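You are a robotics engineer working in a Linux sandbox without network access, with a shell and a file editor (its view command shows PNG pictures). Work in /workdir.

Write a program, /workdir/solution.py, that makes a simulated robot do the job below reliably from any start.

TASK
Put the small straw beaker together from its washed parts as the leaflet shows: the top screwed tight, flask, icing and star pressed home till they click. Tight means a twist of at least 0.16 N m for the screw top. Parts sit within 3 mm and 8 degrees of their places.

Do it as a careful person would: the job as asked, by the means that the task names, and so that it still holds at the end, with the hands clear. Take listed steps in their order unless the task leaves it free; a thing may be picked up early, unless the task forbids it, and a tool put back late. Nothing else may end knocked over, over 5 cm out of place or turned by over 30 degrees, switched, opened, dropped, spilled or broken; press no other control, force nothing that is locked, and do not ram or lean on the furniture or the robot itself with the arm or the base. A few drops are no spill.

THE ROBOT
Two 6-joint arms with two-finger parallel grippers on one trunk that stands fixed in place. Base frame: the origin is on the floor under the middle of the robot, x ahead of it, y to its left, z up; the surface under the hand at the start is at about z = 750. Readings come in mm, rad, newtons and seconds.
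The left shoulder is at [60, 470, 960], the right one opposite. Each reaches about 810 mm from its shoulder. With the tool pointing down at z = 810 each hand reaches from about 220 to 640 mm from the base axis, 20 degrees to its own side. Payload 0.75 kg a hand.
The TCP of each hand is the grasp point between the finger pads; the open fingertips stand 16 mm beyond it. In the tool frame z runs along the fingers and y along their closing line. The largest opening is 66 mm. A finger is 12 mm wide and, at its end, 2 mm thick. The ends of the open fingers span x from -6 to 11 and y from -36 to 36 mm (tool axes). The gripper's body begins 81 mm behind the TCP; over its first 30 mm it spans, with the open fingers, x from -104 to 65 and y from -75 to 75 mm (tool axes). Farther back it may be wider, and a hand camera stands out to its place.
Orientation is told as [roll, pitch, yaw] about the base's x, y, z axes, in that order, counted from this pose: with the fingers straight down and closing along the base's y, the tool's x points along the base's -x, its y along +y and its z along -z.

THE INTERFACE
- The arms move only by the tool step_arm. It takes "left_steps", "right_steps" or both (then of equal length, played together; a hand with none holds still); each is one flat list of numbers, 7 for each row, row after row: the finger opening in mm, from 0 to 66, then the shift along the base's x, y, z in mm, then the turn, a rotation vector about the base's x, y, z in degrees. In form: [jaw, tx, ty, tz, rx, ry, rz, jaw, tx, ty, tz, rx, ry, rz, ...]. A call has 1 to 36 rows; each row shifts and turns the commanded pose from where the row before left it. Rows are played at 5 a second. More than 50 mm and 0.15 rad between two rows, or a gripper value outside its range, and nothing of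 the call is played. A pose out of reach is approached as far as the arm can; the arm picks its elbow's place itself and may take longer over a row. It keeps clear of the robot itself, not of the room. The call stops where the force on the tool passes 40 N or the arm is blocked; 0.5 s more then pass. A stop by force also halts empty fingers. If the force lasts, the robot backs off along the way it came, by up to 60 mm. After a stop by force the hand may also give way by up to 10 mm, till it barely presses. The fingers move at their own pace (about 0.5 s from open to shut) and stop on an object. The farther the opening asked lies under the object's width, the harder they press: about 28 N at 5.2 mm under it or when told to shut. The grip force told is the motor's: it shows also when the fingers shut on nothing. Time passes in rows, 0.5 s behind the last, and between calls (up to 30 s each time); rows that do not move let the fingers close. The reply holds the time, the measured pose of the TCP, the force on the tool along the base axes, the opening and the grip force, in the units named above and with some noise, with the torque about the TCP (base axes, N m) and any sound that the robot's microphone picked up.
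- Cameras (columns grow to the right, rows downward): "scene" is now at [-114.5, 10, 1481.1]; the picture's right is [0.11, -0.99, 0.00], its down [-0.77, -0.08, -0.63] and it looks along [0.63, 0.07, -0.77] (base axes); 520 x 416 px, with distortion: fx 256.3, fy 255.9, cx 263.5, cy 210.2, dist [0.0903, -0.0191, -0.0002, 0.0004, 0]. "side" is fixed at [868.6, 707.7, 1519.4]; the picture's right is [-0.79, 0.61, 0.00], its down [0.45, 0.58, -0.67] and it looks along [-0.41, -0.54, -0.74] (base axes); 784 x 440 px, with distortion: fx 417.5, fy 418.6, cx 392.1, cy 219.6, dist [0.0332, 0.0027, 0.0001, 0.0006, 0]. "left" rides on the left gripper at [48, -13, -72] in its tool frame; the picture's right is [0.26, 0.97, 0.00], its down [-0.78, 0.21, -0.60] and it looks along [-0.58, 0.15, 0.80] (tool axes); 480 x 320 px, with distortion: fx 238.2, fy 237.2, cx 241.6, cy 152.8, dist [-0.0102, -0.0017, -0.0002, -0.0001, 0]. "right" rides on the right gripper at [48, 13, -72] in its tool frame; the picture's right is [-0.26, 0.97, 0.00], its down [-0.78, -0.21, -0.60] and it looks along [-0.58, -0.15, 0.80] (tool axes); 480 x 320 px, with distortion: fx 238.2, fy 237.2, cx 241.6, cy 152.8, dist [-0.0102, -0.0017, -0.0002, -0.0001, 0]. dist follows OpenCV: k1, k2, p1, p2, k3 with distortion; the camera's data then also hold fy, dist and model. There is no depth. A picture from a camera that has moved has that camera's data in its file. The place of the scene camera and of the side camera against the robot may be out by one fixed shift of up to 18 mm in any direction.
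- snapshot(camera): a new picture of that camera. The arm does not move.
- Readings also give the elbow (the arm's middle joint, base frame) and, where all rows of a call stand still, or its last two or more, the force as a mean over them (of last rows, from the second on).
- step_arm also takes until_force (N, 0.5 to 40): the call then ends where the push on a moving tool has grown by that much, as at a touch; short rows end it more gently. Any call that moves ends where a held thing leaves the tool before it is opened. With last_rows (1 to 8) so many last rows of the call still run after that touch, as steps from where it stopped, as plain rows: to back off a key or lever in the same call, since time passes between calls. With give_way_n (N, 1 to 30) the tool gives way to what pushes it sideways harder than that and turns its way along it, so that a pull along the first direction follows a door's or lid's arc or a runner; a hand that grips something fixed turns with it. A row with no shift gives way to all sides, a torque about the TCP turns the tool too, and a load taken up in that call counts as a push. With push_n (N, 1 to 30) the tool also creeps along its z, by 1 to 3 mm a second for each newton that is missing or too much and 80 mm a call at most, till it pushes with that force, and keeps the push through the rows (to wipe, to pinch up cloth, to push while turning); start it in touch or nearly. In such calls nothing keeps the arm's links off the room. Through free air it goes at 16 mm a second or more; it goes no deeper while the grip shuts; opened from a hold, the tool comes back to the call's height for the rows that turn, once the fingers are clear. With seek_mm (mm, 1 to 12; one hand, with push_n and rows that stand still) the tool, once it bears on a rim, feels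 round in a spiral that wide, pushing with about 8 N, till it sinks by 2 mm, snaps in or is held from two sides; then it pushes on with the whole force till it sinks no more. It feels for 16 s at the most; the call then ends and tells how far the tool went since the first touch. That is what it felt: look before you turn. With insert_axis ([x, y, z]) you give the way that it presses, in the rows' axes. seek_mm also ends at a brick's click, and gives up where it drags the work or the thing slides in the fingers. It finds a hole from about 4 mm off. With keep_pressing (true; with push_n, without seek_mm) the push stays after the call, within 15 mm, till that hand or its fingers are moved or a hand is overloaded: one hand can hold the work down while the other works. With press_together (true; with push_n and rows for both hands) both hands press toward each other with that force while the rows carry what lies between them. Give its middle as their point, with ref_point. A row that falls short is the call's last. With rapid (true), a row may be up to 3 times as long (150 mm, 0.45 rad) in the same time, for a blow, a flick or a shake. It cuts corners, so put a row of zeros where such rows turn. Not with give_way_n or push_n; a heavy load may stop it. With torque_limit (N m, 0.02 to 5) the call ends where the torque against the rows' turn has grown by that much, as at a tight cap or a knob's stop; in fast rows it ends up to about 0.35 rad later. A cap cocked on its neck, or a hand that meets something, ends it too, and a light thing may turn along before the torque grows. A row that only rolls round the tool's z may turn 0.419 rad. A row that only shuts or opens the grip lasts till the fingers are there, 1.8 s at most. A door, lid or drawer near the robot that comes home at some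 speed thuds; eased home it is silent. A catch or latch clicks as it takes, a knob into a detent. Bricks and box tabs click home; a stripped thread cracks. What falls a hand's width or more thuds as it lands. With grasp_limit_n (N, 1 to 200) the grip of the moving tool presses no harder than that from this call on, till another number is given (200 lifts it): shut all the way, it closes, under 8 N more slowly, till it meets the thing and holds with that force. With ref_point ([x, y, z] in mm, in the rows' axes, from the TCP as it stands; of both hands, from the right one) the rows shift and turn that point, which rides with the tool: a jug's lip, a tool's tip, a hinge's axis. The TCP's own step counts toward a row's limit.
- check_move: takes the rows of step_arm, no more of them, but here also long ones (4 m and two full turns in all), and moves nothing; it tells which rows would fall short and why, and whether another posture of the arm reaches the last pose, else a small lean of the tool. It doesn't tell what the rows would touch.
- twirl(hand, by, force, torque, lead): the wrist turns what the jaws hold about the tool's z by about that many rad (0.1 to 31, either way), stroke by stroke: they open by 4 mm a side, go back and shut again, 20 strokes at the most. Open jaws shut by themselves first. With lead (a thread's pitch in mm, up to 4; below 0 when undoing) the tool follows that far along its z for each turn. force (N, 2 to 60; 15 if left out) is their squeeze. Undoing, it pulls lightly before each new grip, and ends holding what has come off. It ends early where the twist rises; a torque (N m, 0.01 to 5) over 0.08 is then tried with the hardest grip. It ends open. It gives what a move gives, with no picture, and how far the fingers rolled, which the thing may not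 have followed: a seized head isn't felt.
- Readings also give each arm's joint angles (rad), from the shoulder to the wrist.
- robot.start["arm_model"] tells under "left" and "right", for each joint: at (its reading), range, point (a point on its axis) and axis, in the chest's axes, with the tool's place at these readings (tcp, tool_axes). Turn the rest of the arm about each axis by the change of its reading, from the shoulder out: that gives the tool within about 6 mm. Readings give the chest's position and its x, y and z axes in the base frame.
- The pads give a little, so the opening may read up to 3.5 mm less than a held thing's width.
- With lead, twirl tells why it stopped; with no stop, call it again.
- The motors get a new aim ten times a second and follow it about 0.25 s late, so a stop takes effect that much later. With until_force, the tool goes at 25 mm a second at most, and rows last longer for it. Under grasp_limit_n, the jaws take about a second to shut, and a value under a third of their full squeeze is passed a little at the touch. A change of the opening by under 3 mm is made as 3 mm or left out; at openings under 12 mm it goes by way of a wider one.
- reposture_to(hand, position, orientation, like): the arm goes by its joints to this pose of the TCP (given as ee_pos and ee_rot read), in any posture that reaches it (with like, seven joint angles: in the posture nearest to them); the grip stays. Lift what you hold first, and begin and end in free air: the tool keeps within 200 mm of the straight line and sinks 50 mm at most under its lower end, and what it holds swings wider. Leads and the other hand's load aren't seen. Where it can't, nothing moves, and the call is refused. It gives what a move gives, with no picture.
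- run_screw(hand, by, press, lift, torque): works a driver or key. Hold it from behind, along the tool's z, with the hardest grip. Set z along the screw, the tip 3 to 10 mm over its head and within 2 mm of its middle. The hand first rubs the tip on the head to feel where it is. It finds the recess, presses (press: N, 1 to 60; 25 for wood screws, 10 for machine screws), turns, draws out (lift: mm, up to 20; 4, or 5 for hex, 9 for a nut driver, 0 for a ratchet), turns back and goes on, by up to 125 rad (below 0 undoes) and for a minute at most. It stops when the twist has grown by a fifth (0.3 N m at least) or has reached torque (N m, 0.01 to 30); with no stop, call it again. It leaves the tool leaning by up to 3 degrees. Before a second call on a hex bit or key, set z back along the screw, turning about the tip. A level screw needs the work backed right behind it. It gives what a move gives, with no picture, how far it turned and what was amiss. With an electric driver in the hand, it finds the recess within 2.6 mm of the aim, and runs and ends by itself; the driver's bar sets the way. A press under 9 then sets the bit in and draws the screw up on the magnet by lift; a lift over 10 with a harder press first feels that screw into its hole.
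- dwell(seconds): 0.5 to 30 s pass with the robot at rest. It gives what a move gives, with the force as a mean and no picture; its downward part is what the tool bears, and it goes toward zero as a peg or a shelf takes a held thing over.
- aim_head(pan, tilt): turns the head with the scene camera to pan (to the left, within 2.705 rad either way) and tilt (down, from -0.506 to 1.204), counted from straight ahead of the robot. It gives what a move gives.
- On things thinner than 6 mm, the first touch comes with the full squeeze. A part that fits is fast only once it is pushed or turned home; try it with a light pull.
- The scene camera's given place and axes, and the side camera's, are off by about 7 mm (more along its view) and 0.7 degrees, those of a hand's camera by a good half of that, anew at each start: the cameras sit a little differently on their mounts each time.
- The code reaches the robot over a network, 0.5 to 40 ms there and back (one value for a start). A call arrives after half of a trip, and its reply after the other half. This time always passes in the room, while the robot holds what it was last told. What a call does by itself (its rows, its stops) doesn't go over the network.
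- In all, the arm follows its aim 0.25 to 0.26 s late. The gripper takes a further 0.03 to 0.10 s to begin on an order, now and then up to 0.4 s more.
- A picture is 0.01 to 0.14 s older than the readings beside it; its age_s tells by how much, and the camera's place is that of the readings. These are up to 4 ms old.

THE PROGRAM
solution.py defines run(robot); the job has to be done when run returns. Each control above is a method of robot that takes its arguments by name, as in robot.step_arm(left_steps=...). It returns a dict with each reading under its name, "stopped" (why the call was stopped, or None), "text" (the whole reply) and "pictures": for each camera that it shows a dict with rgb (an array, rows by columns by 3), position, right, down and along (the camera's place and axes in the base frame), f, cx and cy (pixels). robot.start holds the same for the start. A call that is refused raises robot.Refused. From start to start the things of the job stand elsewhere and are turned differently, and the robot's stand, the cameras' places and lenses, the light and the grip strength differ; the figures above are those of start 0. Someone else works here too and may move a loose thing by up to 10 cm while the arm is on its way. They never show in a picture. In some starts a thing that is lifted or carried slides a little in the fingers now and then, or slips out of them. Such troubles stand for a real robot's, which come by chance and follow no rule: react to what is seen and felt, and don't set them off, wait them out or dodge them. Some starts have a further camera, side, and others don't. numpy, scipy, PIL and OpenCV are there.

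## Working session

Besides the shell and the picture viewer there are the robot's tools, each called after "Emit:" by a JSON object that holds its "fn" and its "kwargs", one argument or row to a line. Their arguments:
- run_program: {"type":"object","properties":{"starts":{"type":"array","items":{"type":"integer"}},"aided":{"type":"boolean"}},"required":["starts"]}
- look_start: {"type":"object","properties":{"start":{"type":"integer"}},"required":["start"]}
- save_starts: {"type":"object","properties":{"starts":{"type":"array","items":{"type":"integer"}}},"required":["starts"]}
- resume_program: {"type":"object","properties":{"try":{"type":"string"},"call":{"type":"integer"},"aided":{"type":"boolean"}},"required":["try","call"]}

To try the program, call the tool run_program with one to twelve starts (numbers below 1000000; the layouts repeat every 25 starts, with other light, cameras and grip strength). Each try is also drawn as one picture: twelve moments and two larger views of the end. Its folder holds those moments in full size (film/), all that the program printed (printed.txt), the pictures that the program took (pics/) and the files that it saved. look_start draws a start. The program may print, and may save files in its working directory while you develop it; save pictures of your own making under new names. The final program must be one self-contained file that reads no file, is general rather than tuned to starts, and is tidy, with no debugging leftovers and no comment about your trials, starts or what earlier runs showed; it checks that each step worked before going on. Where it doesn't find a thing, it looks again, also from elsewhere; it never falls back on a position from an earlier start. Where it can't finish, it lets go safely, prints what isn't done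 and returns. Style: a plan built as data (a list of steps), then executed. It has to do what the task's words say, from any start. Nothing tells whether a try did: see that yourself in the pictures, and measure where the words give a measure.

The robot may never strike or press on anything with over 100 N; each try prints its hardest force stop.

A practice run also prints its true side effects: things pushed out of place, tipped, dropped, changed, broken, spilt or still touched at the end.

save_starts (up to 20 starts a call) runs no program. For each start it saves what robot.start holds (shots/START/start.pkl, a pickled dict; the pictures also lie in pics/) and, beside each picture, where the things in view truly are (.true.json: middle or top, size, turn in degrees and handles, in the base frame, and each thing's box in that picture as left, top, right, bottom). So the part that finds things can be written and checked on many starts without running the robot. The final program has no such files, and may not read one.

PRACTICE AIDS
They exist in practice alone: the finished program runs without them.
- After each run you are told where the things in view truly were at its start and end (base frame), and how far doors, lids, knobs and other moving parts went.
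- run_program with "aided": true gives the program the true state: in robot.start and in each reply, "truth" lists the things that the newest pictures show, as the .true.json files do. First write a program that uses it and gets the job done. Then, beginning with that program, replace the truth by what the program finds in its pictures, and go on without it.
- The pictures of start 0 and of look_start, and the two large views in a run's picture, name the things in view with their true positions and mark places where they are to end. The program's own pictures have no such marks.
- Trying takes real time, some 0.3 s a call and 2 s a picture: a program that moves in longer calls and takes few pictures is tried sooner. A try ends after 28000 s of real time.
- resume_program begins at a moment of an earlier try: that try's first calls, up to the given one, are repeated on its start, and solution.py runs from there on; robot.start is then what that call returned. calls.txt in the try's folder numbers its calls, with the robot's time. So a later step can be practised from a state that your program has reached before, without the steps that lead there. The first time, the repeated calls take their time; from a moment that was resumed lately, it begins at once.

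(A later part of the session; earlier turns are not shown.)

View /workdir/view/b.png

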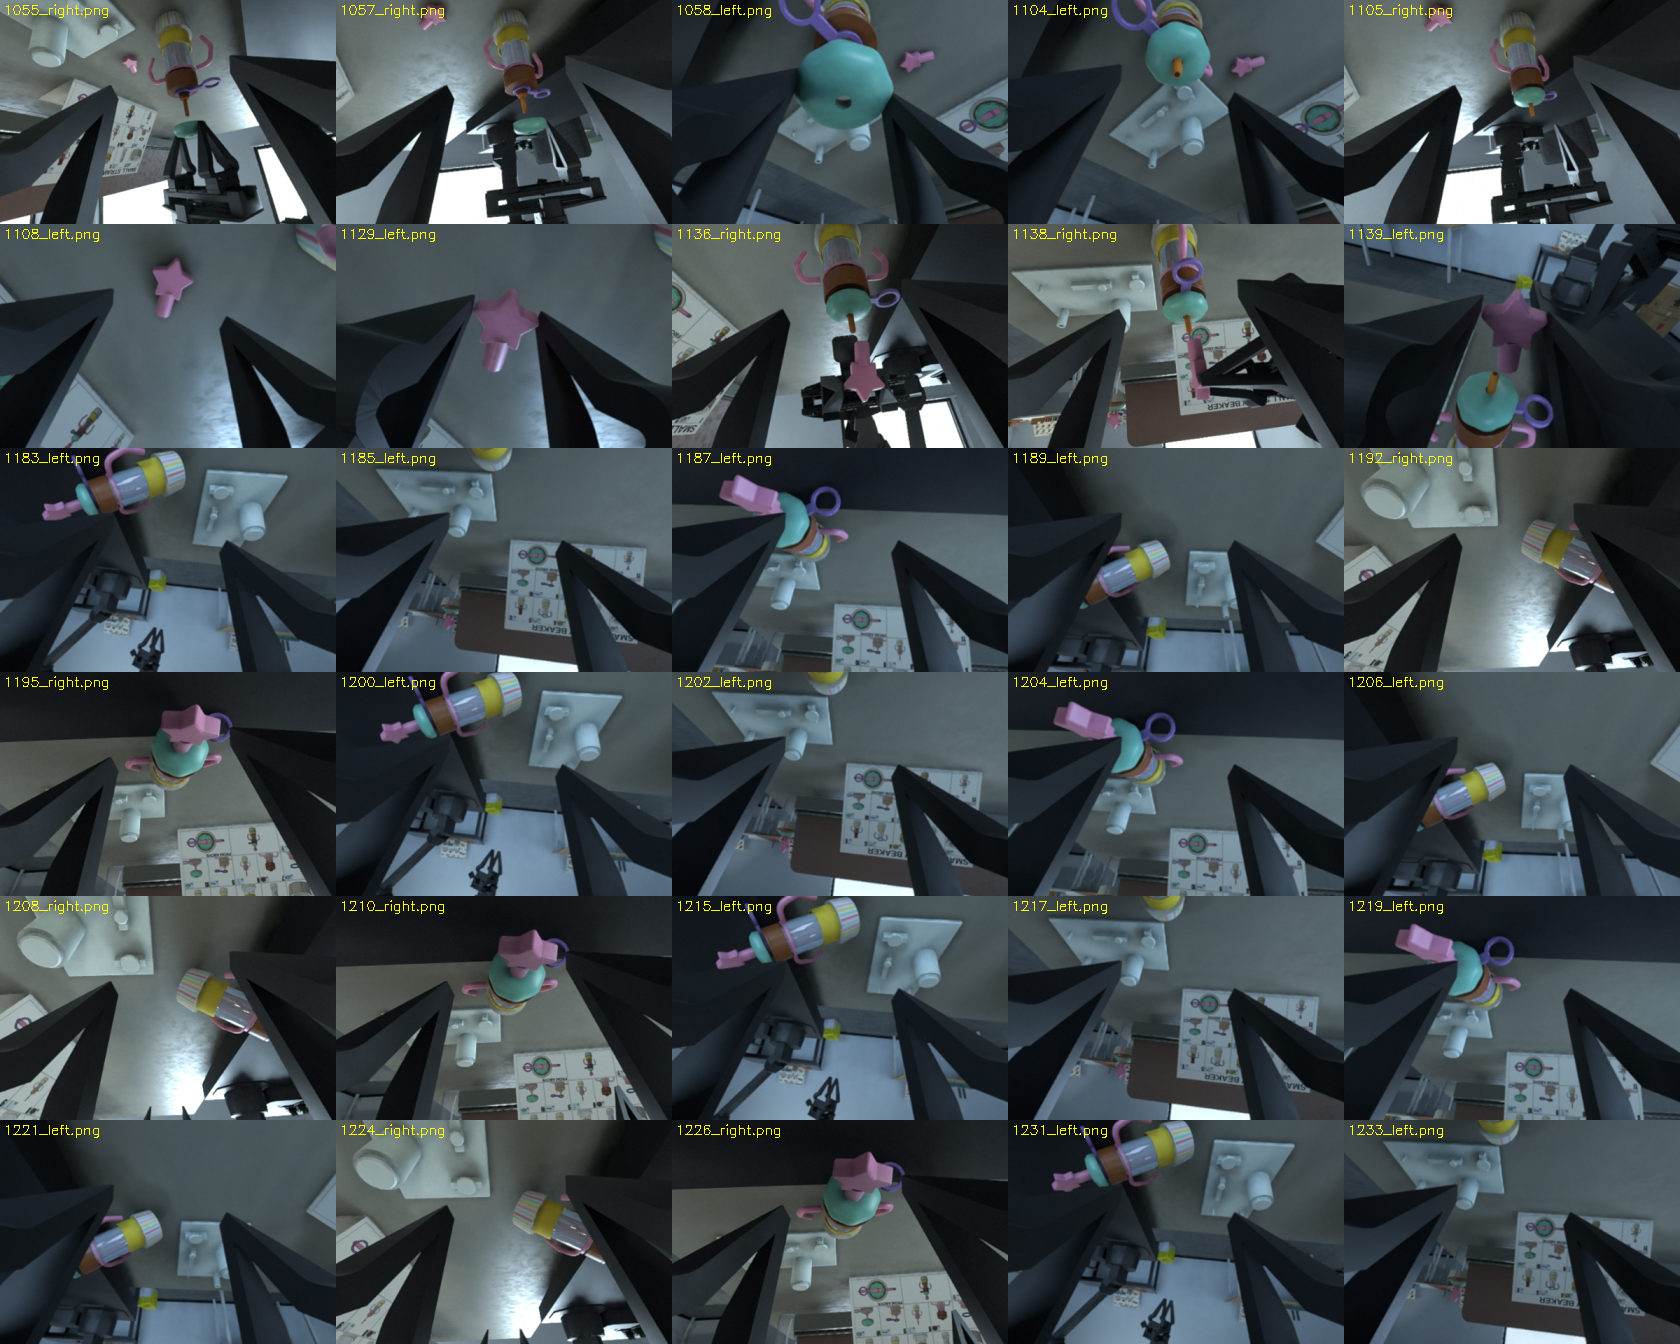

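View /workdir/runs/074_start504/film.png

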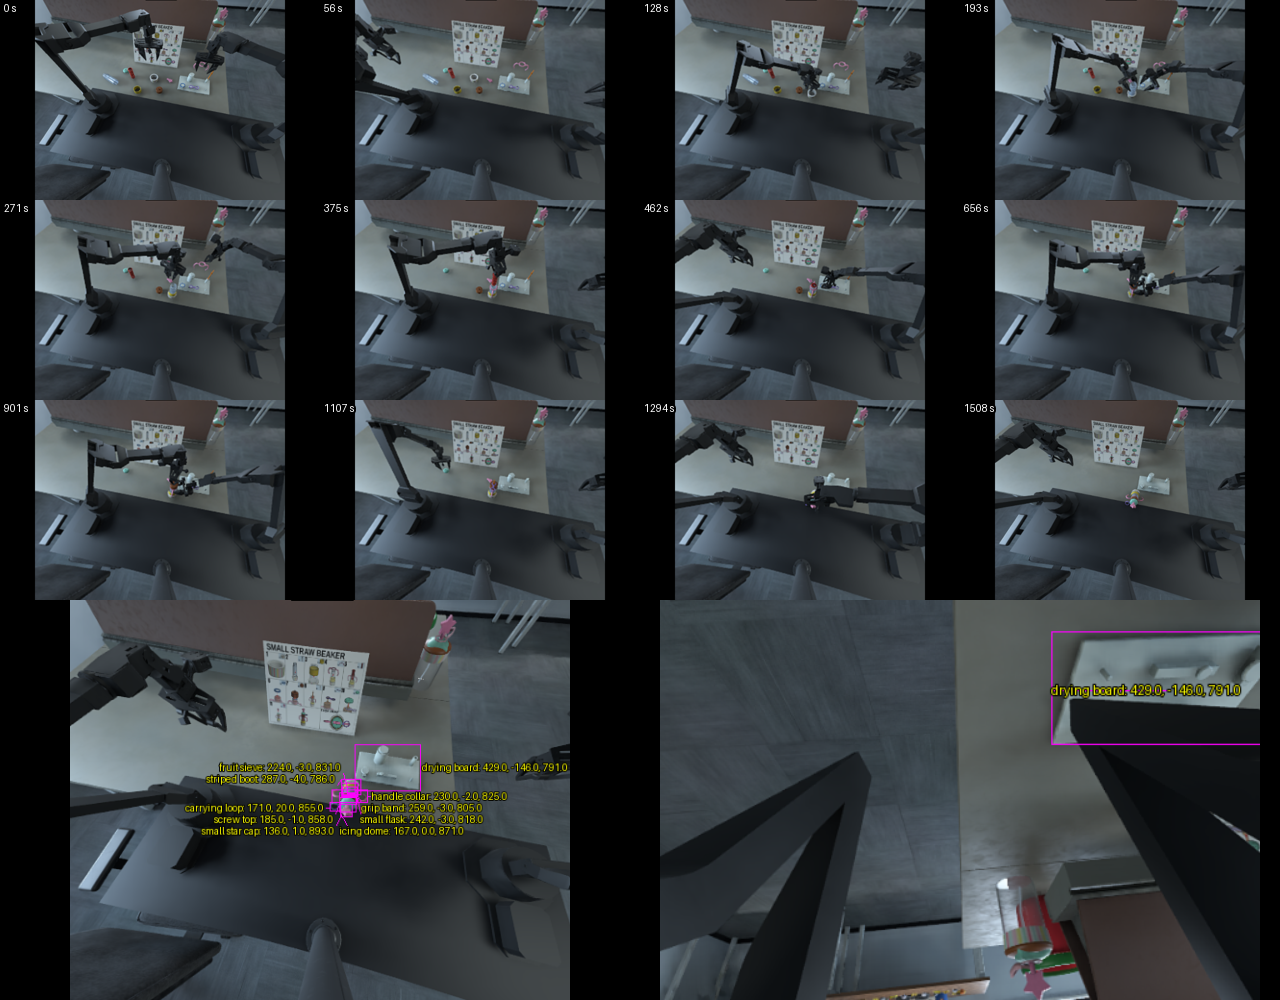

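```bash
cd /workdir; cat dev/build.py dev/run_dev.py dev/hooks.py dev/off.py dev/x_nopeek.py; ls dev
```

```text
import sys,glob,re
src=''.join(open(f).read() for f in sorted(glob.glob('/workdir/src/*.py')))
if sys.argv[1:2]==['final']:
    src=''.join(l for l in src.splitlines(True) if '#dbg' not in l)
else:
    stop=sys.argv[1] if len(sys.argv)>1 else 'None'; res=repr('/workdir/runs/'+sys.argv[2]) if len(sys.argv)>2 and sys.argv[2]!='-' else 'None'
    src+=open('/workdir/dev/hooks.py').read()+f'STOP={stop}\nRESUME={res}\n'+open('/workdir/dev/run_dev.py').read()
    if len(sys.argv)>3: src+=open(sys.argv[3]).read()
open('/workdir/solution.py','w').write(src); compile(src,'s','exec'); print(len(src.splitlines()),'lines')
if len(sys.argv)>2 and sys.argv[2]!='-':
    import pickle; print('resume at call',pickle.load(open('/workdir/runs/'+sys.argv[2],'rb')).get('calls'))

def run(robot):
    try:
        if RESUME: job=load_job(robot,RESUME)
        else: job=Job(robot)
        for step in PLAN[len(job.built):STOP]:
            save_state(job,step.part if isinstance(step,Step) else 'align_'+step.part)
            if not job.achieve(step): break
        save_state(job,'end')
        if STOP is None: job.withdraw()
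        print('built',len(job.built),'silent',job.silent,'t',DBG['t'])
    except Exception:
        note(traceback.format_exc()); save_state(job,'fail'); print(traceback.format_exc()[-400:])


# ---------------------------------------------------------------- development hooks
import pickle, time, os, traceback
NAMES=dict(boot='boot',band='band',collar='collar',sieve='sieve',seal='seal',straw='straw',loop='loop',flask='flask',top='screw top',icing='icing',star='star',board='board',leaflet='leaflet')
DBG=dict(t=0,views=[],truth={},n=0,notes=None,calls=0,cpu=time.process_time(),t0=time.time())
def note(text):
    if DBG['notes'] is None: DBG['notes']=open('notes.txt','w')
    DBG['notes'].write(f"{DBG['t']:.0f} {text}\n"); DBG['notes'].flush()
def take_truth(reply):
    for t in reply.get('truth') or []:
        for n in NAMES:
            if NAMES[n] in t['name']: DBG['truth'][n]=t
def log_reply(reply,rig=None,args={}):
    for h,a in rig.arms.items():
        if h+'_steps' in args:
            with open('joints.pkl','ab') as f: pickle.dump((h,reply['t'],a.aim,a.posture.pose,a.joints,a.force,reply[h+'_wrist_torque'],len(args[h+'_steps'])//7),f)
    DBG['t']=reply['t']; DBG['calls']+=1; take_truth(reply)
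    for line in reply['text'].split('\n'):
        if not line.startswith(('t:','left_','right_','left joints al','right joints al','chest','head ','stops so')) and line.strip(): note('  >> '+line[:300])
def log_view(rig,hand,reply):
    take_truth(reply); DBG['calls']+=reply is not rig.robot.start
    P=dict(reply['pictures'][hand]); P['rgb']=cv2.imencode('.png',P['rgb'])[1]
    with open('views.pkl','ab') as f: pickle.dump((hand,P,{k:v for k,v in rig.reading.items() if k not in('pictures','truth')},dict(DBG['truth'])),f)
    DBG['n']+=1
def home_of(n,t):
    c=np.array(t['centre']); yaw=t['yaw']*DEG; R=turn(yaw*Z)
    if n=='leaflet': return frame([*(c-96.5*R[:,1])[:2],750],R)
    if n=='board': return frame([c[0],c[1],750],R)
    if n=='flask' and t['tilt']>45: R=R@turn(np.pi/2*Y)
    else: R=R@turn(t['tilt']*DEG*X)
    return frame(c-R@PARTS[n].mesh.centre,R)
def overlay(view,matches,s=2):
    im=cv2.resize((255*np.clip(view.rgb/255,0,1)**.75).astype(np.uint8)[:,:,::-1],None,fx=s,fy=s,interpolation=cv2.INTER_CUBIC)
    for m in matches:
        if m.view is not view or not len(m.points): continue
        px=view.project(apply(view.sees(m.body),m.points)); r=m.misses()
        for p,w,e,o in zip(px,m.weights,r,m.outer):
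            c=((0,255,0) if o else (255,255,0)) if abs(e)<1 and w>.25 else (0,0,255)
            cv2.circle(im,tuple(((p+.5)*s*8-4).astype(int)),7,c,-1,cv2.LINE_AA,3)
    return im
def describe(job,b):
    P=job.rig.arms[b.hand].pose@b.pose if b.hand else b.pose; t=DBG['truth'].get(b.part.name)
    return f"{b.part.name} at {P[:3,3].round(1)} tilt {angle_between(P[:3,2],Z)/DEG:.1f} d {b.x[:3].round(1)} {(b.x[3:6]/DEG).round(1)} sq {b.x[6]:.2f}"+(f" true-est {(t['centre']-apply(P,b.part.mesh.centre)).round(1)} tilt {t['tilt']}" if t else '')
def sketch(job,views,matches,bodies):
    for k,v in enumerate(views): cv2.imwrite(f"m{DBG['n']:03d}_{k}_{bodies[0].part.name}.jpg",overlay(v,matches))
    for b in [b for b in bodies if b.part.name not in list(job.built)[1:-1]]: note(f"  m{DBG['n']:03d} {support(matches,b):.2f} {describe(job,b)}")
    if len(bodies)>2: note('  parts '+' '.join(f"{b.part.name} {support(matches,b):.2f} {b.x[:3].round(1)}" for b in bodies if b.part.name in list(job.built)[1:]))
def dbg_offset(step):
    if step.part=='seal' and DBG.get('seal_off'):
        DBG['seal_off']=False; a=np.random.uniform(0,6.3); note(f'OFFSET seal {a:.1f}'); return turn(a*Z)@X*2.5+2.5*Z
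    return np.zeros(3)
def dbg_yaw(step):
    return DBG.get('yaws',{}).get(step.part,0)*DEG if isinstance(step,Step) else 0
def peek(job,hand,tag):
    v=job.rig.view(hand); cv2.imwrite(f"m{DBG['n']:03d}_{tag}.jpg",overlay(v,[]))
    note('  truth '+'; '.join(f"{n} {t['centre']} {t['tilt']}° {t['foot_top_z']}" for n,t in DBG['truth'].items() if n in list(job.built)[-1:]+[a.held.part.name for a in job.arms if a.held]))
def save_state(job,name):
    S=dict(calls=DBG['calls'],clicks=job.rig.clicks,tight=job.tight,last_seen=job.last_seen,built=dict(job.built),things={n:b.pose for n,b in job.things.items()},arms=[(a.calibration.x.copy(),a.calibration.told_mount,a.aim,a.jaw) for a in job.arms],truth=dict(DBG['truth']),held=[a.held and (a.held.part.name,a.held.pose,a.held.x[6],[*a.held.part.grips,*a.held.part.shifting].index(a.hold.grip)) for a in job.arms],reading={k:v for k,v in job.rig.reading.items() if k not in('pictures','truth')})
    pickle.dump(S,open(f'state_{name}.pkl','wb')); note(f"== {name} call {DBG['calls']} cpu {time.process_time()-DBG['cpu']:.0f} real {time.time()-DBG['t0']:.0f}")
def load_job(robot,path):
    S=pickle.load(open(path,'rb')); job=Job.__new__(Job); rig=job.rig=Rig.__new__(Rig); rig.robot,rig.reading,rig.clicks=robot,robot.start,S.get('clicks',0); job.rounds=itertools.count(); job.board_drawn=False; job.silent=[]; job.tight,job.presses,job.setback,job.last_seen=S.get('tight',False),0,None,S.get('last_seen',{})
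    if 'left_ee_pos' not in rig.reading: rig.reading=robot.dwell(seconds=.5)
    rig.arms={h:Arm(rig,h) for h in HANDS}; job.arms=list(rig.arms.values())
    for a,(x,m,aim,jaw) in zip(job.arms,S['arms']): a.calibration.x[:]=x; a.calibration.told_mount=m; a.aim=aim; a.jaw=jaw; a.slack=np.zeros(6)
    DBG['calls']=S.get('calls',0); job.built={}
    for st in PLAN[:len(S['built'])]: job.built[st.part]=job.built.get(st.onto,0)+st.seat
    pass; job.things={n:Body(PARTS[n],P) for n,P in S['things'].items()}; DBG['truth']=S['truth']
    for a,h in zip(job.arms,S.get('held',())):
        if h: a.held=Body(PARTS[h[0]],h[1],HELD,a.hand,h[2]); a.hold=Hold([*PARTS[h[0]].grips,*PARTS[h[0]].shifting][h[3]],h[1])
    return job
from core import *
exec(open('/workdir/dev/hooks.py').read())
def note(t): print(t)
import core; core.note=note; core.dbg_yaw=dbg_yaw; core.DBG=DBG
class R: pass
def offline(run,name):
    import glob
    d=sorted(glob.glob(f'/workdir/runs/{run}*'))[-1]
    S=pickle.load(open(f'{d}/state_{name}.pkl','rb')); r=R(); r.start=S.get('reading') or load_views(os.path.basename(d))[-1][2]; r.Refused=Exception
    return load_job(r,f'{d}/state_{name}.pkl')

def peek(job,hand,tag): pass
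def sketch(job,views,matches,bodies):
    for b in [b for b in bodies if b.part.name not in list(job.built)[1:-1]]: note(f"  m{DBG['n']:03d} {support(matches,b):.2f} {describe(job,b)}")
    if len(bodies)>2: note('  parts '+' '.join(f"{b.part.name} {support(matches,b):.2f} {b.x[:3].round(1)}" for b in bodies if b.part.name in list(job.built)[1:]))
all.sh
an8.py
an8b.py
an9.py
bak
build.py
c1.py
core.py
cover.py
crop.py
ct1.py
dt.py
e1.py
ed.py
exp8.py
exp9.py
fing.py
fitboard.py
fitkin.py
fitshape.py
fk2.py
fk3.py
fk4.py
hooks.py
k.sh
kin0.py
lag.py
lib0.py
m.sh
mis.py
mont.py
n.sh
off.py
plantest.py
pt.sh
run_dev.py
sd.py
shapes.py
sl.sh
sv.py
t1.py
t10.py
t11.py
t12.py
t13.py
t14.py
t15.py
t16.py
t17.py
t18.py
t2.py
t3.py
t4.py
t5.py
t6.py
t7.py
t8.py
t9.py
tidy.py
top.py
tri.py
truth.py
v1.py
v2.py
x_band.py
x_fric.py
x_hull.py
x_loop.py
x_nopeek.py
x_res.py
x_screw.py
x_seal.py
x_sieve.py
x_survey.py
x_yaw.py
zoom.py
```

```bash
cd /workdir; cat src/c_vision.py
```

```text
# ---------------------------------------------------------------- fitting models to pictures

RESTING = (15, 15, 0.4, 0.3 * DEG, 0.3 * DEG, 15 * DEG)
LOOSE = (8, 8, 0.8, 1.5 * DEG, 1.5 * DEG, 10 * DEG)
HELD = (2, 2, 2, 4 * DEG, 4 * DEG, 4 * DEG)


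class Unknown:
    """Numbers to be estimated, with the spread that is expected of them around zero."""

    def __init__(self, spread):
        self.spread = np.array(spread, float)
        self.x = np.zeros(len(spread))


@dataclass
class Posture:
    """An arm as its motors tell it."""
    pose: np.ndarray
    joints: np.ndarray
    width: float


class Calibration(Unknown):
    """How an arm and its camera differ from their readings: base pose, joint zeros, camera mount."""

    def __init__(self, hand):
        super().__init__([6, 6, 3, DEG, DEG, 1.5 * DEG, DEG, DEG, 2 * DEG, 2 * DEG, 2 * DEG,
                          2.5, 2.5, 6, 0.6 * DEG, 0.6 * DEG, 0.6 * DEG])
        self.hand = hand
        self.told_mount = None

    def base(self):
        rotation, shoulder = turn(self.x[3:6]), SHOULDER[self.hand]
        return frame(shoulder + self.x[:3] - rotation @ shoulder, rotation)

    def zeros(self):
        return np.append(0, self.x[6:11])

    def correction(self, joints):
        true = self.base() @ forward(self.hand, joints + self.zeros())[0]
        return true @ inverse(forward(self.hand, joints)[0])

    def tool(self, posture):
        return self.correction(posture.joints) @ posture.pose

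    def mount(self):
        return self.told_mount @ frame(self.x[11:14], turn(self.x[14:17]))


class Body(Unknown):
    """A thing in the room, in a hand or on a base; x shifts it, turns it about its middle and squashes it in the grip."""

    def __init__(self, part, home, spread=RESTING, hand=None, squash=0.0, base=None):
        super().__init__([*spread, 0.1 if hand and part.soft else 1e-4])
        self.x[6] = squash
        self.part, self.home, self.hand, self.base = part, home, hand, base
        self.pivot = apply(home, part.mesh.centre)

    @property
    def pose(self):
        rotation = turn(self.x[3:6])
        pose = frame(self.pivot + self.x[:3] - rotation @ self.pivot, rotation) @ self.home
        return self.base.pose @ pose if self.base else pose

    @property
    def centre(self):
        return apply(self.pose, self.part.mesh.centre)

    def anew(self, spread):
        return Body(self.part, self.pose, spread, self.hand, self.x[6])

    def pose_in(self, view):
        return view.tool(self.hand) @ np.diag([1, 1 - self.x[6], 1, 1]) @ self.pose if self.hand else self.pose


class HandPiece:
    """A finger (side 1 or -1), placed by the opening read with each picture, or the gripper's body (side 0)."""

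    def __init__(self, hand, side):
        self.part, self.hand, self.side = HAND_PIECES[side], hand, side
        self.base = None

    def pose_in(self, view):
        return view.tool(self.hand) @ frame(self.side * view.postures[self.hand].width / 2 * Y)


class View(Unknown):
    """A hand camera's picture; x is the small error of the pose that it was taken from."""

    def __init__(self, hand, picture, postures, calibrations):
        super().__init__([0.3, 0.3, 0.3, 0.06 * DEG, 0.06 * DEG, 0.06 * DEG])
        self.hand, self.postures, self.calibrations = hand, postures, calibrations
        axes = np.column_stack([picture["right"], picture["down"], picture["along"]])
        self.told = frame(picture["position"], Rotation.from_matrix(axes).as_matrix())
        self.focal = np.array([picture["f"], picture.get("fy", picture["f"])])
        self.middle = np.array([picture["cx"], picture["cy"]])
        self.radial = picture.get("dist", (0, 0))[:2]
        self.height, self.width = picture["rgb"].shape[:2]
        self.fingers = [HandPiece(hand, side) for side in (-1, 1)]
        self.hands = self.fingers + [HandPiece(OTHER[hand], side) for side in (-1, 0, 1)]
        self.rgb = balanced(picture["rgb"])

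    def tool(self, hand):
        calibration, posture = self.calibrations[hand], self.postures[hand]
        if hand != self.hand:
            return calibration.tool(posture)
        told = self.told @ frame(self.x[:3], turn(self.x[3:])) @ inverse(calibration.told_mount)
        return calibration.correction(posture.joints) @ told

    def camera(self):
        return self.tool(self.hand) @ self.calibrations[self.hand].mount()

    def sees(self, body):
        """The body's pose in the camera's frame."""
        return inverse(self.camera()) @ body.pose_in(self)

    def project(self, points):
        flat = points[..., :2] / np.maximum(points[..., 2:], 1.0)
        square = np.minimum((flat ** 2).sum(-1, keepdims=True), 2.0)
        return flat * (1 + square * (self.radial[0] + square * self.radial[1])) * self.focal + self.middle

    def inside(self, pixels, margin=0):
        return np.all((pixels >= margin) & (pixels <= [self.width - 1 - margin, self.height - 1 - margin]), -1)

    def shows(self, body):
        """Whether some of the body is within the picture, and near enough to be of use."""
        points = apply(self.sees(body), body.part.sparse)
        return (self.inside(self.project(points), 4) & (points[:, 2] > 20) & (points[:, 2] < 700)).any()

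    def triangles(self, body):
        """The body's faces that are turned to the camera, in the camera's frame."""
        pose, mesh = self.sees(body), body.part.mesh
        corners = apply(pose, mesh.vertices)[mesh.faces[mesh.facing(inverse(pose)[:3, 3])]]
        return corners[corners[:, :, 2].min(1) > 3]

    def mask(self, *bodies):
        mask = np.zeros((self.height, self.width), np.uint8)
        for body in bodies:
            for corners in np.clip(self.project(self.triangles(body)) * 8, -1e5, 1e5).round().astype(np.int32):
                cv2.fillConvexPoly(mask, corners, 1, shift=3)
        return mask


def balanced(rgb):
    """The picture with its commonest colour, the table's, made neutral."""
    rgb = rgb.astype(np.float32)
    pixels = rgb[::4, ::4].reshape(-1, 3)
    light = pixels.mean(1)
    pixels = pixels[(light >= np.percentile(light, 45)) & (light < 245)]
    if len(pixels) == 0:
        return rgb
    level = np.median(pixels.mean(1))
    cast = np.median(pixels / (pixels.mean(1, keepdims=True) + 1e-3), axis=0)
    return (rgb / np.maximum(cast, 0.3) * (120 / max(level, 20))).astype(np.float32)


def likeness(rgb, part):
    """From 0 to 1: how much these colours are the part's."""
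    ratio = chroma(rgb) / part.colour
    strength = np.clip((np.abs(ratio) - 0.25) / 0.35, 0, 1)
    return strength * np.exp(-(np.angle(ratio) / 0.35) ** 4)


def covered(points, triangles, slack):
    """Which points, in the camera's frame, lie behind one of the triangles."""
    if len(points) == 0:
        return np.zeros(0, bool)
    rays = points / points[:, 2:]
    flat = triangles[:, :, :2] / triangles[:, :, 2:]
    near = np.all((flat.max(1) >= rays[:, :2].min(0)) & (flat.min(1) <= rays[:, :2].max(0)), 1)
    triangles = triangles[near & (np.abs(np.linalg.det(triangles)) > 1e-3)]
    shares = np.linalg.inv(triangles).astype(np.float32)
    a, b, c = (rays.astype(np.float32) @ shares[:, :, k].T for k in range(3))
    return ((a >= 0) & (b >= 0) & (c >= 0) & ((a + b + c) * (points[:, 2:] - slack) > 1)).any(1)


def outline(view, body, others):
    """Visible points of the body's edges, their normals in the picture, and which bound its shape."""
    pose, mesh = view.sees(body), body.part.mesh
    front = mesh.facing(inverse(pose)[:3, 3])[mesh.sides]
    ends = apply(pose, mesh.vertices)[mesh.edges]
    rim = front[:, 0] != front[:, 1]
    chosen = np.flatnonzero((rim | (mesh.sharp & front.all(1))) & (ends[:, :, 2].min(1) > 3))
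    lengths = np.linalg.norm(np.diff(view.project(ends[chosen]), axis=1)[:, 0], axis=1)
    total = np.cumsum(np.minimum(lengths, 600))
    marks = np.arange(1.5, total[-1] if len(total) else 0, 3.0)
    slot = np.searchsorted(total, marks)
    share = ((total[slot] - marks) / np.minimum(lengths[slot], 600))[:, None]
    edge = chosen[slot]
    points = ends[edge, 0] * share + ends[edge, 1] * (1 - share)
    planes = np.cross(ends[edge, 0], ends[edge, 1])
    planes *= -np.sign((planes * apply(pose, mesh.middles[mesh.sides[edge, 0]])).sum(1))[:, None]
    normals = planes[:, :2] / (np.linalg.norm(planes[:, :2], axis=1, keepdims=True) + 1e-9)
    keep = view.inside(view.project(points), 4) & body.part.trusted(apply(inverse(pose), points))
    points, normals, edge, share = points[keep], normals[keep], edge[keep], share[keep]
    step = np.c_[normals / view.focal, np.zeros(len(points))] * points[:, 2:]
    own = view.triangles(body)
    keep = ~covered(points + 0.05 * step, own, 0.6)
    others = [view.triangles(other) for other in others if other.part is not body.part]
    for side in (-2.5, 2.5) if others else ():
        keep &= ~covered(points + side * step, np.vstack(others), -1.5)
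    outer = rim[edge] & ~covered(points + 1.5 * step, own, -1e4)
    return apply(inverse(pose), points[keep]), normals[keep], outer[keep]


@dataclass
class Match:
    """Points of a body's edges and the lines in a picture that they were found on."""
    view: View
    body: Body
    points: np.ndarray
    normals: np.ndarray
    found: np.ndarray
    weights: np.ndarray
    outer: np.ndarray

    def misses(self):
        pixels = self.view.project(apply(self.view.sees(self.body), self.points))
        return ((pixels - self.found) * self.normals).sum(1)

    def agreed(self):
        """Which of the points that bound the body's shape were found where they belong."""
        return ((np.abs(self.misses()) < 1.0) & (self.weights > 0.25))[self.outer]


def match(view, body, others, reach):
    """Looks for each edge point along its normal, up to reach pixels off."""
    part = body.part
    points, normals, outer = outline(view, body, [*others, *view.hands])
    if reach > 3 and not part.clear:
        points, normals, outer = points[outer], normals[outer], outer[outer]
    pixels = view.project(apply(view.sees(body), points))
    if len(points) == 0:
        return Match(view, body, points, normals, pixels, np.zeros(0), outer)
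    offsets = np.arange(-reach - 3, reach + 3.1, 0.5)
    lines = pixels[:, None] + offsets[:, None] * normals[:, None]
    along = (normals[:, ::-1] * [-1, 1])[:, None]
    colours = sum(cv2.remap(view.rgb, (lines + k * along).astype(np.float32), None, cv2.INTER_CUBIC,
                            borderMode=cv2.BORDER_REPLICATE) for k in (-1, 0, 1)) / 3
    within, beyond = colours[:, 3:-9], colours[:, 9:-3]
    slope = colours[:, 7:-5] - colours[:, 5:-7]
    change = beyond - within
    change -= 0.6 * change.mean(-1, keepdims=True)
    contrast = np.linalg.norm(change, axis=-1)
    steepness = np.maximum((slope * change).sum(-1) / (contrast + 1e-6), 0)
    if part.colour is None:
        fitting = np.where(part.stands_out(np.maximum(within, 0)) > part.stands_out(np.maximum(beyond, 0)), 1.0, 0.1)
    else:
        fitting = likeness(colours[:, 2:-10], part) * (1 - 0.6 * likeness(colours[:, 10:-2], part))
    fitting = np.where(outer[:, None], fitting, 0.4)
    offsets = offsets[6:-6]
    peak = np.zeros(steepness.shape, bool)
    peak[:, 1:-1] = (steepness[:, 1:-1] >= steepness[:, :-2]) & (steepness[:, 1:-1] > steepness[:, 2:])
    quality = peak * fitting * steepness / (steepness + 6)
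    best = np.clip(np.argmax(quality * np.exp(-0.5 * (offsets / reach) ** 2), 1), 1, len(offsets) - 2)
    rows = np.arange(len(points))
    before, top, after = (steepness[rows, best + k] for k in (-1, 0, 1))
    offset = offsets[best] + 0.25 * np.clip((after - before) / (2 * top - before - after + 1e-6), -1, 1)
    weights = np.where(top > 2.5, quality[rows, best], 0)
    return Match(view, body, points, normals, pixels + offset[:, None] * normals, weights, outer)


def adjust(matches, unknowns, tolerance=0.7, rounds=3):
    """Robust least squares of the unknowns on the matched edges; gives their covariance."""
    sizes = np.cumsum([0] + [len(unknown.x) for unknown in unknowns])
    columns = {id(unknown): np.arange(a, b) for unknown, a, b in zip(unknowns, sizes, sizes[1:])}
    prior = np.concatenate([unknown.spread for unknown in unknowns]) ** -2.0
    matches = [m for m in matches if len(m.points)]
    links = [sensitivity(m, [u for u in unknowns if bears_on(u, m)]) for m in matches]
    for _ in range(rounds):
        normal = np.diag(prior)
        gradient = prior * np.concatenate([unknown.x for unknown in unknowns])
        for m, (used, link) in zip(matches, links):
            if not used:
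                continue
            seen = apply(m.view.sees(m.body), m.points)
            pull = m.normals * m.view.focal / seen[:, 2:]
            pull = np.c_[pull, -(pull * seen[:, :2]).sum(1) / seen[:, 2]]
            jacobian = (pull[:, :, None] * np.c_[seen, np.ones(len(seen))][:, None]).reshape(-1, 12) @ link
            misses = ((m.view.project(seen) - m.found) * m.normals).sum(1)
            weights = m.weights / (1 + (misses / tolerance) ** 2) ** 2 / max(tolerance, 0.8) ** 2
            index = np.concatenate([columns[id(unknown)] for unknown in used])
            normal[np.ix_(index, index)] += jacobian.T @ (jacobian * weights[:, None])
            gradient[index] += jacobian.T @ (misses * weights)
        step = np.linalg.solve(normal, -gradient)
        for unknown in unknowns:
            unknown.x += step[columns[id(unknown)]]
    return np.linalg.inv(normal)


def bears_on(unknown, m):
    if isinstance(unknown, Calibration):
        return unknown.hand in (m.view.hand, m.body.hand)
    return unknown is m.view or unknown is m.body or unknown is m.body.base


def sensitivity(m, unknowns, step=1e-5):
    """How the body moves in the camera's frame with each of the unknown numbers."""
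    back, changes = inverse(m.view.sees(m.body)), []
    for unknown in unknowns:
        for k in range(len(unknown.x)):
            unknown.x[k] += step
            changes.append((m.view.sees(m.body) @ back - np.eye(4))[:3].ravel() / step)
            unknown.x[k] -= step
    return unknowns, np.array(changes).T


def refine(views, bodies, others, reaches=(12, 6, 3, 2), moving_views=True):
    """Fits the bodies to the pictures, from coarse to fine; gives the last matches."""
    for reach in reaches:
        matches = [match(view, body, others, reach) for view in views for body in bodies]
        adjust(matches, [*bodies, *views] if moving_views else bodies, max(reach / 3, 0.5))
    return matches


def support(matches, *bodies, doubt=4):
    """The share of the bodies' visible outline that the pictures bear out."""
    agreed = np.concatenate([[], *(m.agreed() for m in matches if m.body in bodies)])
    return agreed.sum() / (len(agreed) + doubt)


def calibrate_mount(view):
    """Places the camera on its hand where the fingers' outlines lie on the strongest edges of the picture."""
    calibration, tried = view.calibrations[view.hand], []
    for start in itertools.product(range(-6, 7, 4), range(-6, 7, 4), range(-18, 19, 6)):
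        calibration.x[11:] = [*start, 0, 0, 0]
        for reach in (12, 8, 4, 2):
            matches = [match(view, finger, [], reach) for finger in view.fingers]
            adjust(matches, [calibration], reach / 3, 2)
        tried.append((np.concatenate([m.agreed() * m.weights[m.outer] ** 3 for m in matches]).mean(), list(calibration.x)))
    calibration.x[:] = max(tried)[1]
    return tried  #dbg
```

```bash
cd /workdir; ls runs | sed 's/_start.*//' | uniq -c | tr '\n' ';' | cut -c1-900; echo; grep -l "pick seal" runs/*/notes.txt | wc -l; for f in runs/06*/notes.txt runs/07*/notes.txt; do grep -H -E "pick star" $f | cut -c1-130; done | tail -40; cat dev/x_seal.py | head -40
```

```text
      1 003;      1 004;      1 005;      3 006;      1 007;      1 008;      1 009;      1 010;      1 011;      1 012;      1 013;      1 014;      1 015;      1 016;      1 017;      2 018;      1 019;      1 020;      1 021;      1 022;      1 023;      1 024;      1 025;      1 026;      1 027;      1 028;      1 029;      1 030;      1 031;      1 032;      1 033;      1 034;      3 035;     11 036;      1 037;      3 038;      1 039;      4 040;      1 041;      4 042;      1 043;      1 044;      1 045;      4 046;      8 047;      1 048;      1 049;      1 050;      1 051;      1 052;      1 053;     12 054;      1 056;      1 057;      1 058;     12 059;      1 060;     12 061;      1 062;     12 063;      2 064;      2 065;      4 066;      2 067;      1 068;      1 069;     12 070;     12 071;      4 072;      1 073;     12 074;

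71
runs/060_start237/notes.txt:1331 pick star right cost 10.5 direct False lean -65 open 66.0 tool z [-0.   -0.08 -1.  ] q [ 20.  29.
runs/060_start237/notes.txt:1407 pick star left cost 5.0 direct True lean 50 open 64 tool z [-0.   -0.68 -0.74] q [ 45.  32. 122. 
runs/063_start241/notes.txt:1397 pick star right cost 6.1 direct True lean 60 open 64 tool z [-0.39  0.38 -0.84] q [ 5. 57. 61. 23
runs/063_start241/notes.txt:1413 pick star right cost 6.3 direct True lean 60 open 64 tool z [-0.39  0.38 -0.84] q [ 5. 57. 61. 23
runs/063_start404/notes.txt:1235 pick star left cost 8.9 direct True lean -90 open 64 tool z [ 0.02  0.05 -1.  ] q [ 50.  58.  52.
runs/063_start431/notes.txt:1223 pick star right cost 15.1 direct False lean 130 open 66.0 tool z [ 0.58  0.28 -0.76] q [27. 63. 5
runs/063_start431/notes.txt:1290 pick star right cost 6.2 direct True lean 60 open 54 tool z [-0.47 -0.27 -0.84] q [32. 45. 86. -2
runs/063_start432/notes.txt:1144 pick star right cost 8.2 direct False lean -100 open 39 tool z [ 0.12 -0.02 -0.99] q [  43.   53.
runs/063_start432/notes.txt:1224 pick star right cost 6.7 direct True lean 60 open 64 tool z [-0.26  0.47 -0.84] q [ 11.  29. 120.
runs/063_start433/notes.txt:1124 pick star left cost 10.2 direct True lean -100 open 64 tool z [ 0.03 -0.12 -0.99] q [ 57.  51.  6
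runs/063_start434/notes.txt:1145 pick star right cost 11.9 direct True lean 90 open 48 tool z [-0.05  0.39 -0.92] q [ 8. 56. 57. 2
runs/063_start437/notes.txt:1175 pick star right cost 9.2 direct True lean -100 open 64 tool z [-0.12 -0.03 -0.99] q [ 17.  30. 10
runs/063_start438/notes.txt:1414 pick star right cost 10.2 direct False lean 120 open 39 tool z [ 0.45  0.02 -0.89] q [ 27.  60.  
runs/063_start438/notes.txt:1492 pick star left cost 5.0 direct True lean 50 open 64 tool z [-0.33 -0.58 -0.74] q [33. 50. 81. 54.
runs/063_start438/notes.txt:1530 pick star right cost 6.4 direct True lean -70 open 48 tool z [-0.3   0.25 -0.92] q [  41.   44.  
runs/063_start440/notes.txt:1181 pick star left cost 9.8 direct False lean -115 open 39 tool z [-0.09 -0.37 -0.93] q [ 30.  61.  4
runs/063_start440/notes.txt:1259 pick star left cost 6.1 direct True lean 50 open 64 tool z [-0.34 -0.59 -0.73] q [  7.  41. 102. 
runs/063_start442/notes.txt:1200 pick star right cost 10.9 direct False lean -125 open 64 tool z [ 0.43  0.33 -0.84] q [ 15.  57. 
runs/063_start442/notes.txt:1281 pick star right cost 6.4 direct True lean 60 open 64 tool z [-0.27  0.47 -0.84] q [ 11.  26. 128.
runs/068_start436/notes.txt:1366 pick star right cost 8.1 direct True lean 50 open 64 tool z [ 0.34  0.59 -0.73] q [ 12.  64.  51.
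runs/072_start475/notes.txt:1163 pick star right cost 5.3 direct True lean 50 open 64 tool z [-0.28  0.62 -0.73] q [  5.  36. 113.
runs/072_start477/notes.txt:1350 pick star left cost 8.5 direct False lean 120 open 64 tool z [ 0.4  -0.22 -0.89] q [ 46.  59.  52
runs/072_start477/notes.txt:1439 pick star left cost 5.2 direct True lean 50 open 64 tool z [ 0.34  0.58 -0.74] q [ 52.  40. 103. 
runs/072_start479/notes.txt:1334 pick star right cost 6.3 direct True lean -60 open 64 tool z [ 0.22  0.5  -0.84] q [ 53.  54.  67
runs/072_start479/notes.txt:1375 pick star left cost 8.9 direct True lean -70 open 64 tool z [ 0.29 -0.43 -0.86] q [49. 47. 81.  7
runs/073_start436/notes.txt:1171 pick star right cost 8.1 direct True lean 50 open 64 tool z [ 0.34  0.59 -0.73] q [ 12.  64.  51.

def run(robot):
  try:
    job=load_job(robot,RESUME); step=PLAN[5]
    def st(tag,arm):
        peek(job,arm.hand,tag); t=DBG['truth']['seal']; note(f"X {tag} w {arm.posture.width} truth {t['centre']} {t['tilt']} board {DBG['truth']['board']['centre']}")
    for k in range(7):
        try:
            if job.setback: job.recover(job.setback); job.setback=None
            move,tool=job.approach(step); arm=move.arm; pad=move.hold.grip.pad
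            job.pinch(arm,tool,move); at=arm.pose; st('shut',arm)
            arm.set_jaw(5.5); arm.glide(shifted(at,8*Z),Z,pad,within=3,pace=3); arm.back_away(); st('back',arm)
        except Setback as e: note(f'X {e}'); job.setback=e
        if DBG['truth']['seal']['centre'][2]<770: break
  except Exception: note(traceback.format_exc()); print(traceback.format_exc()[-400:])
```

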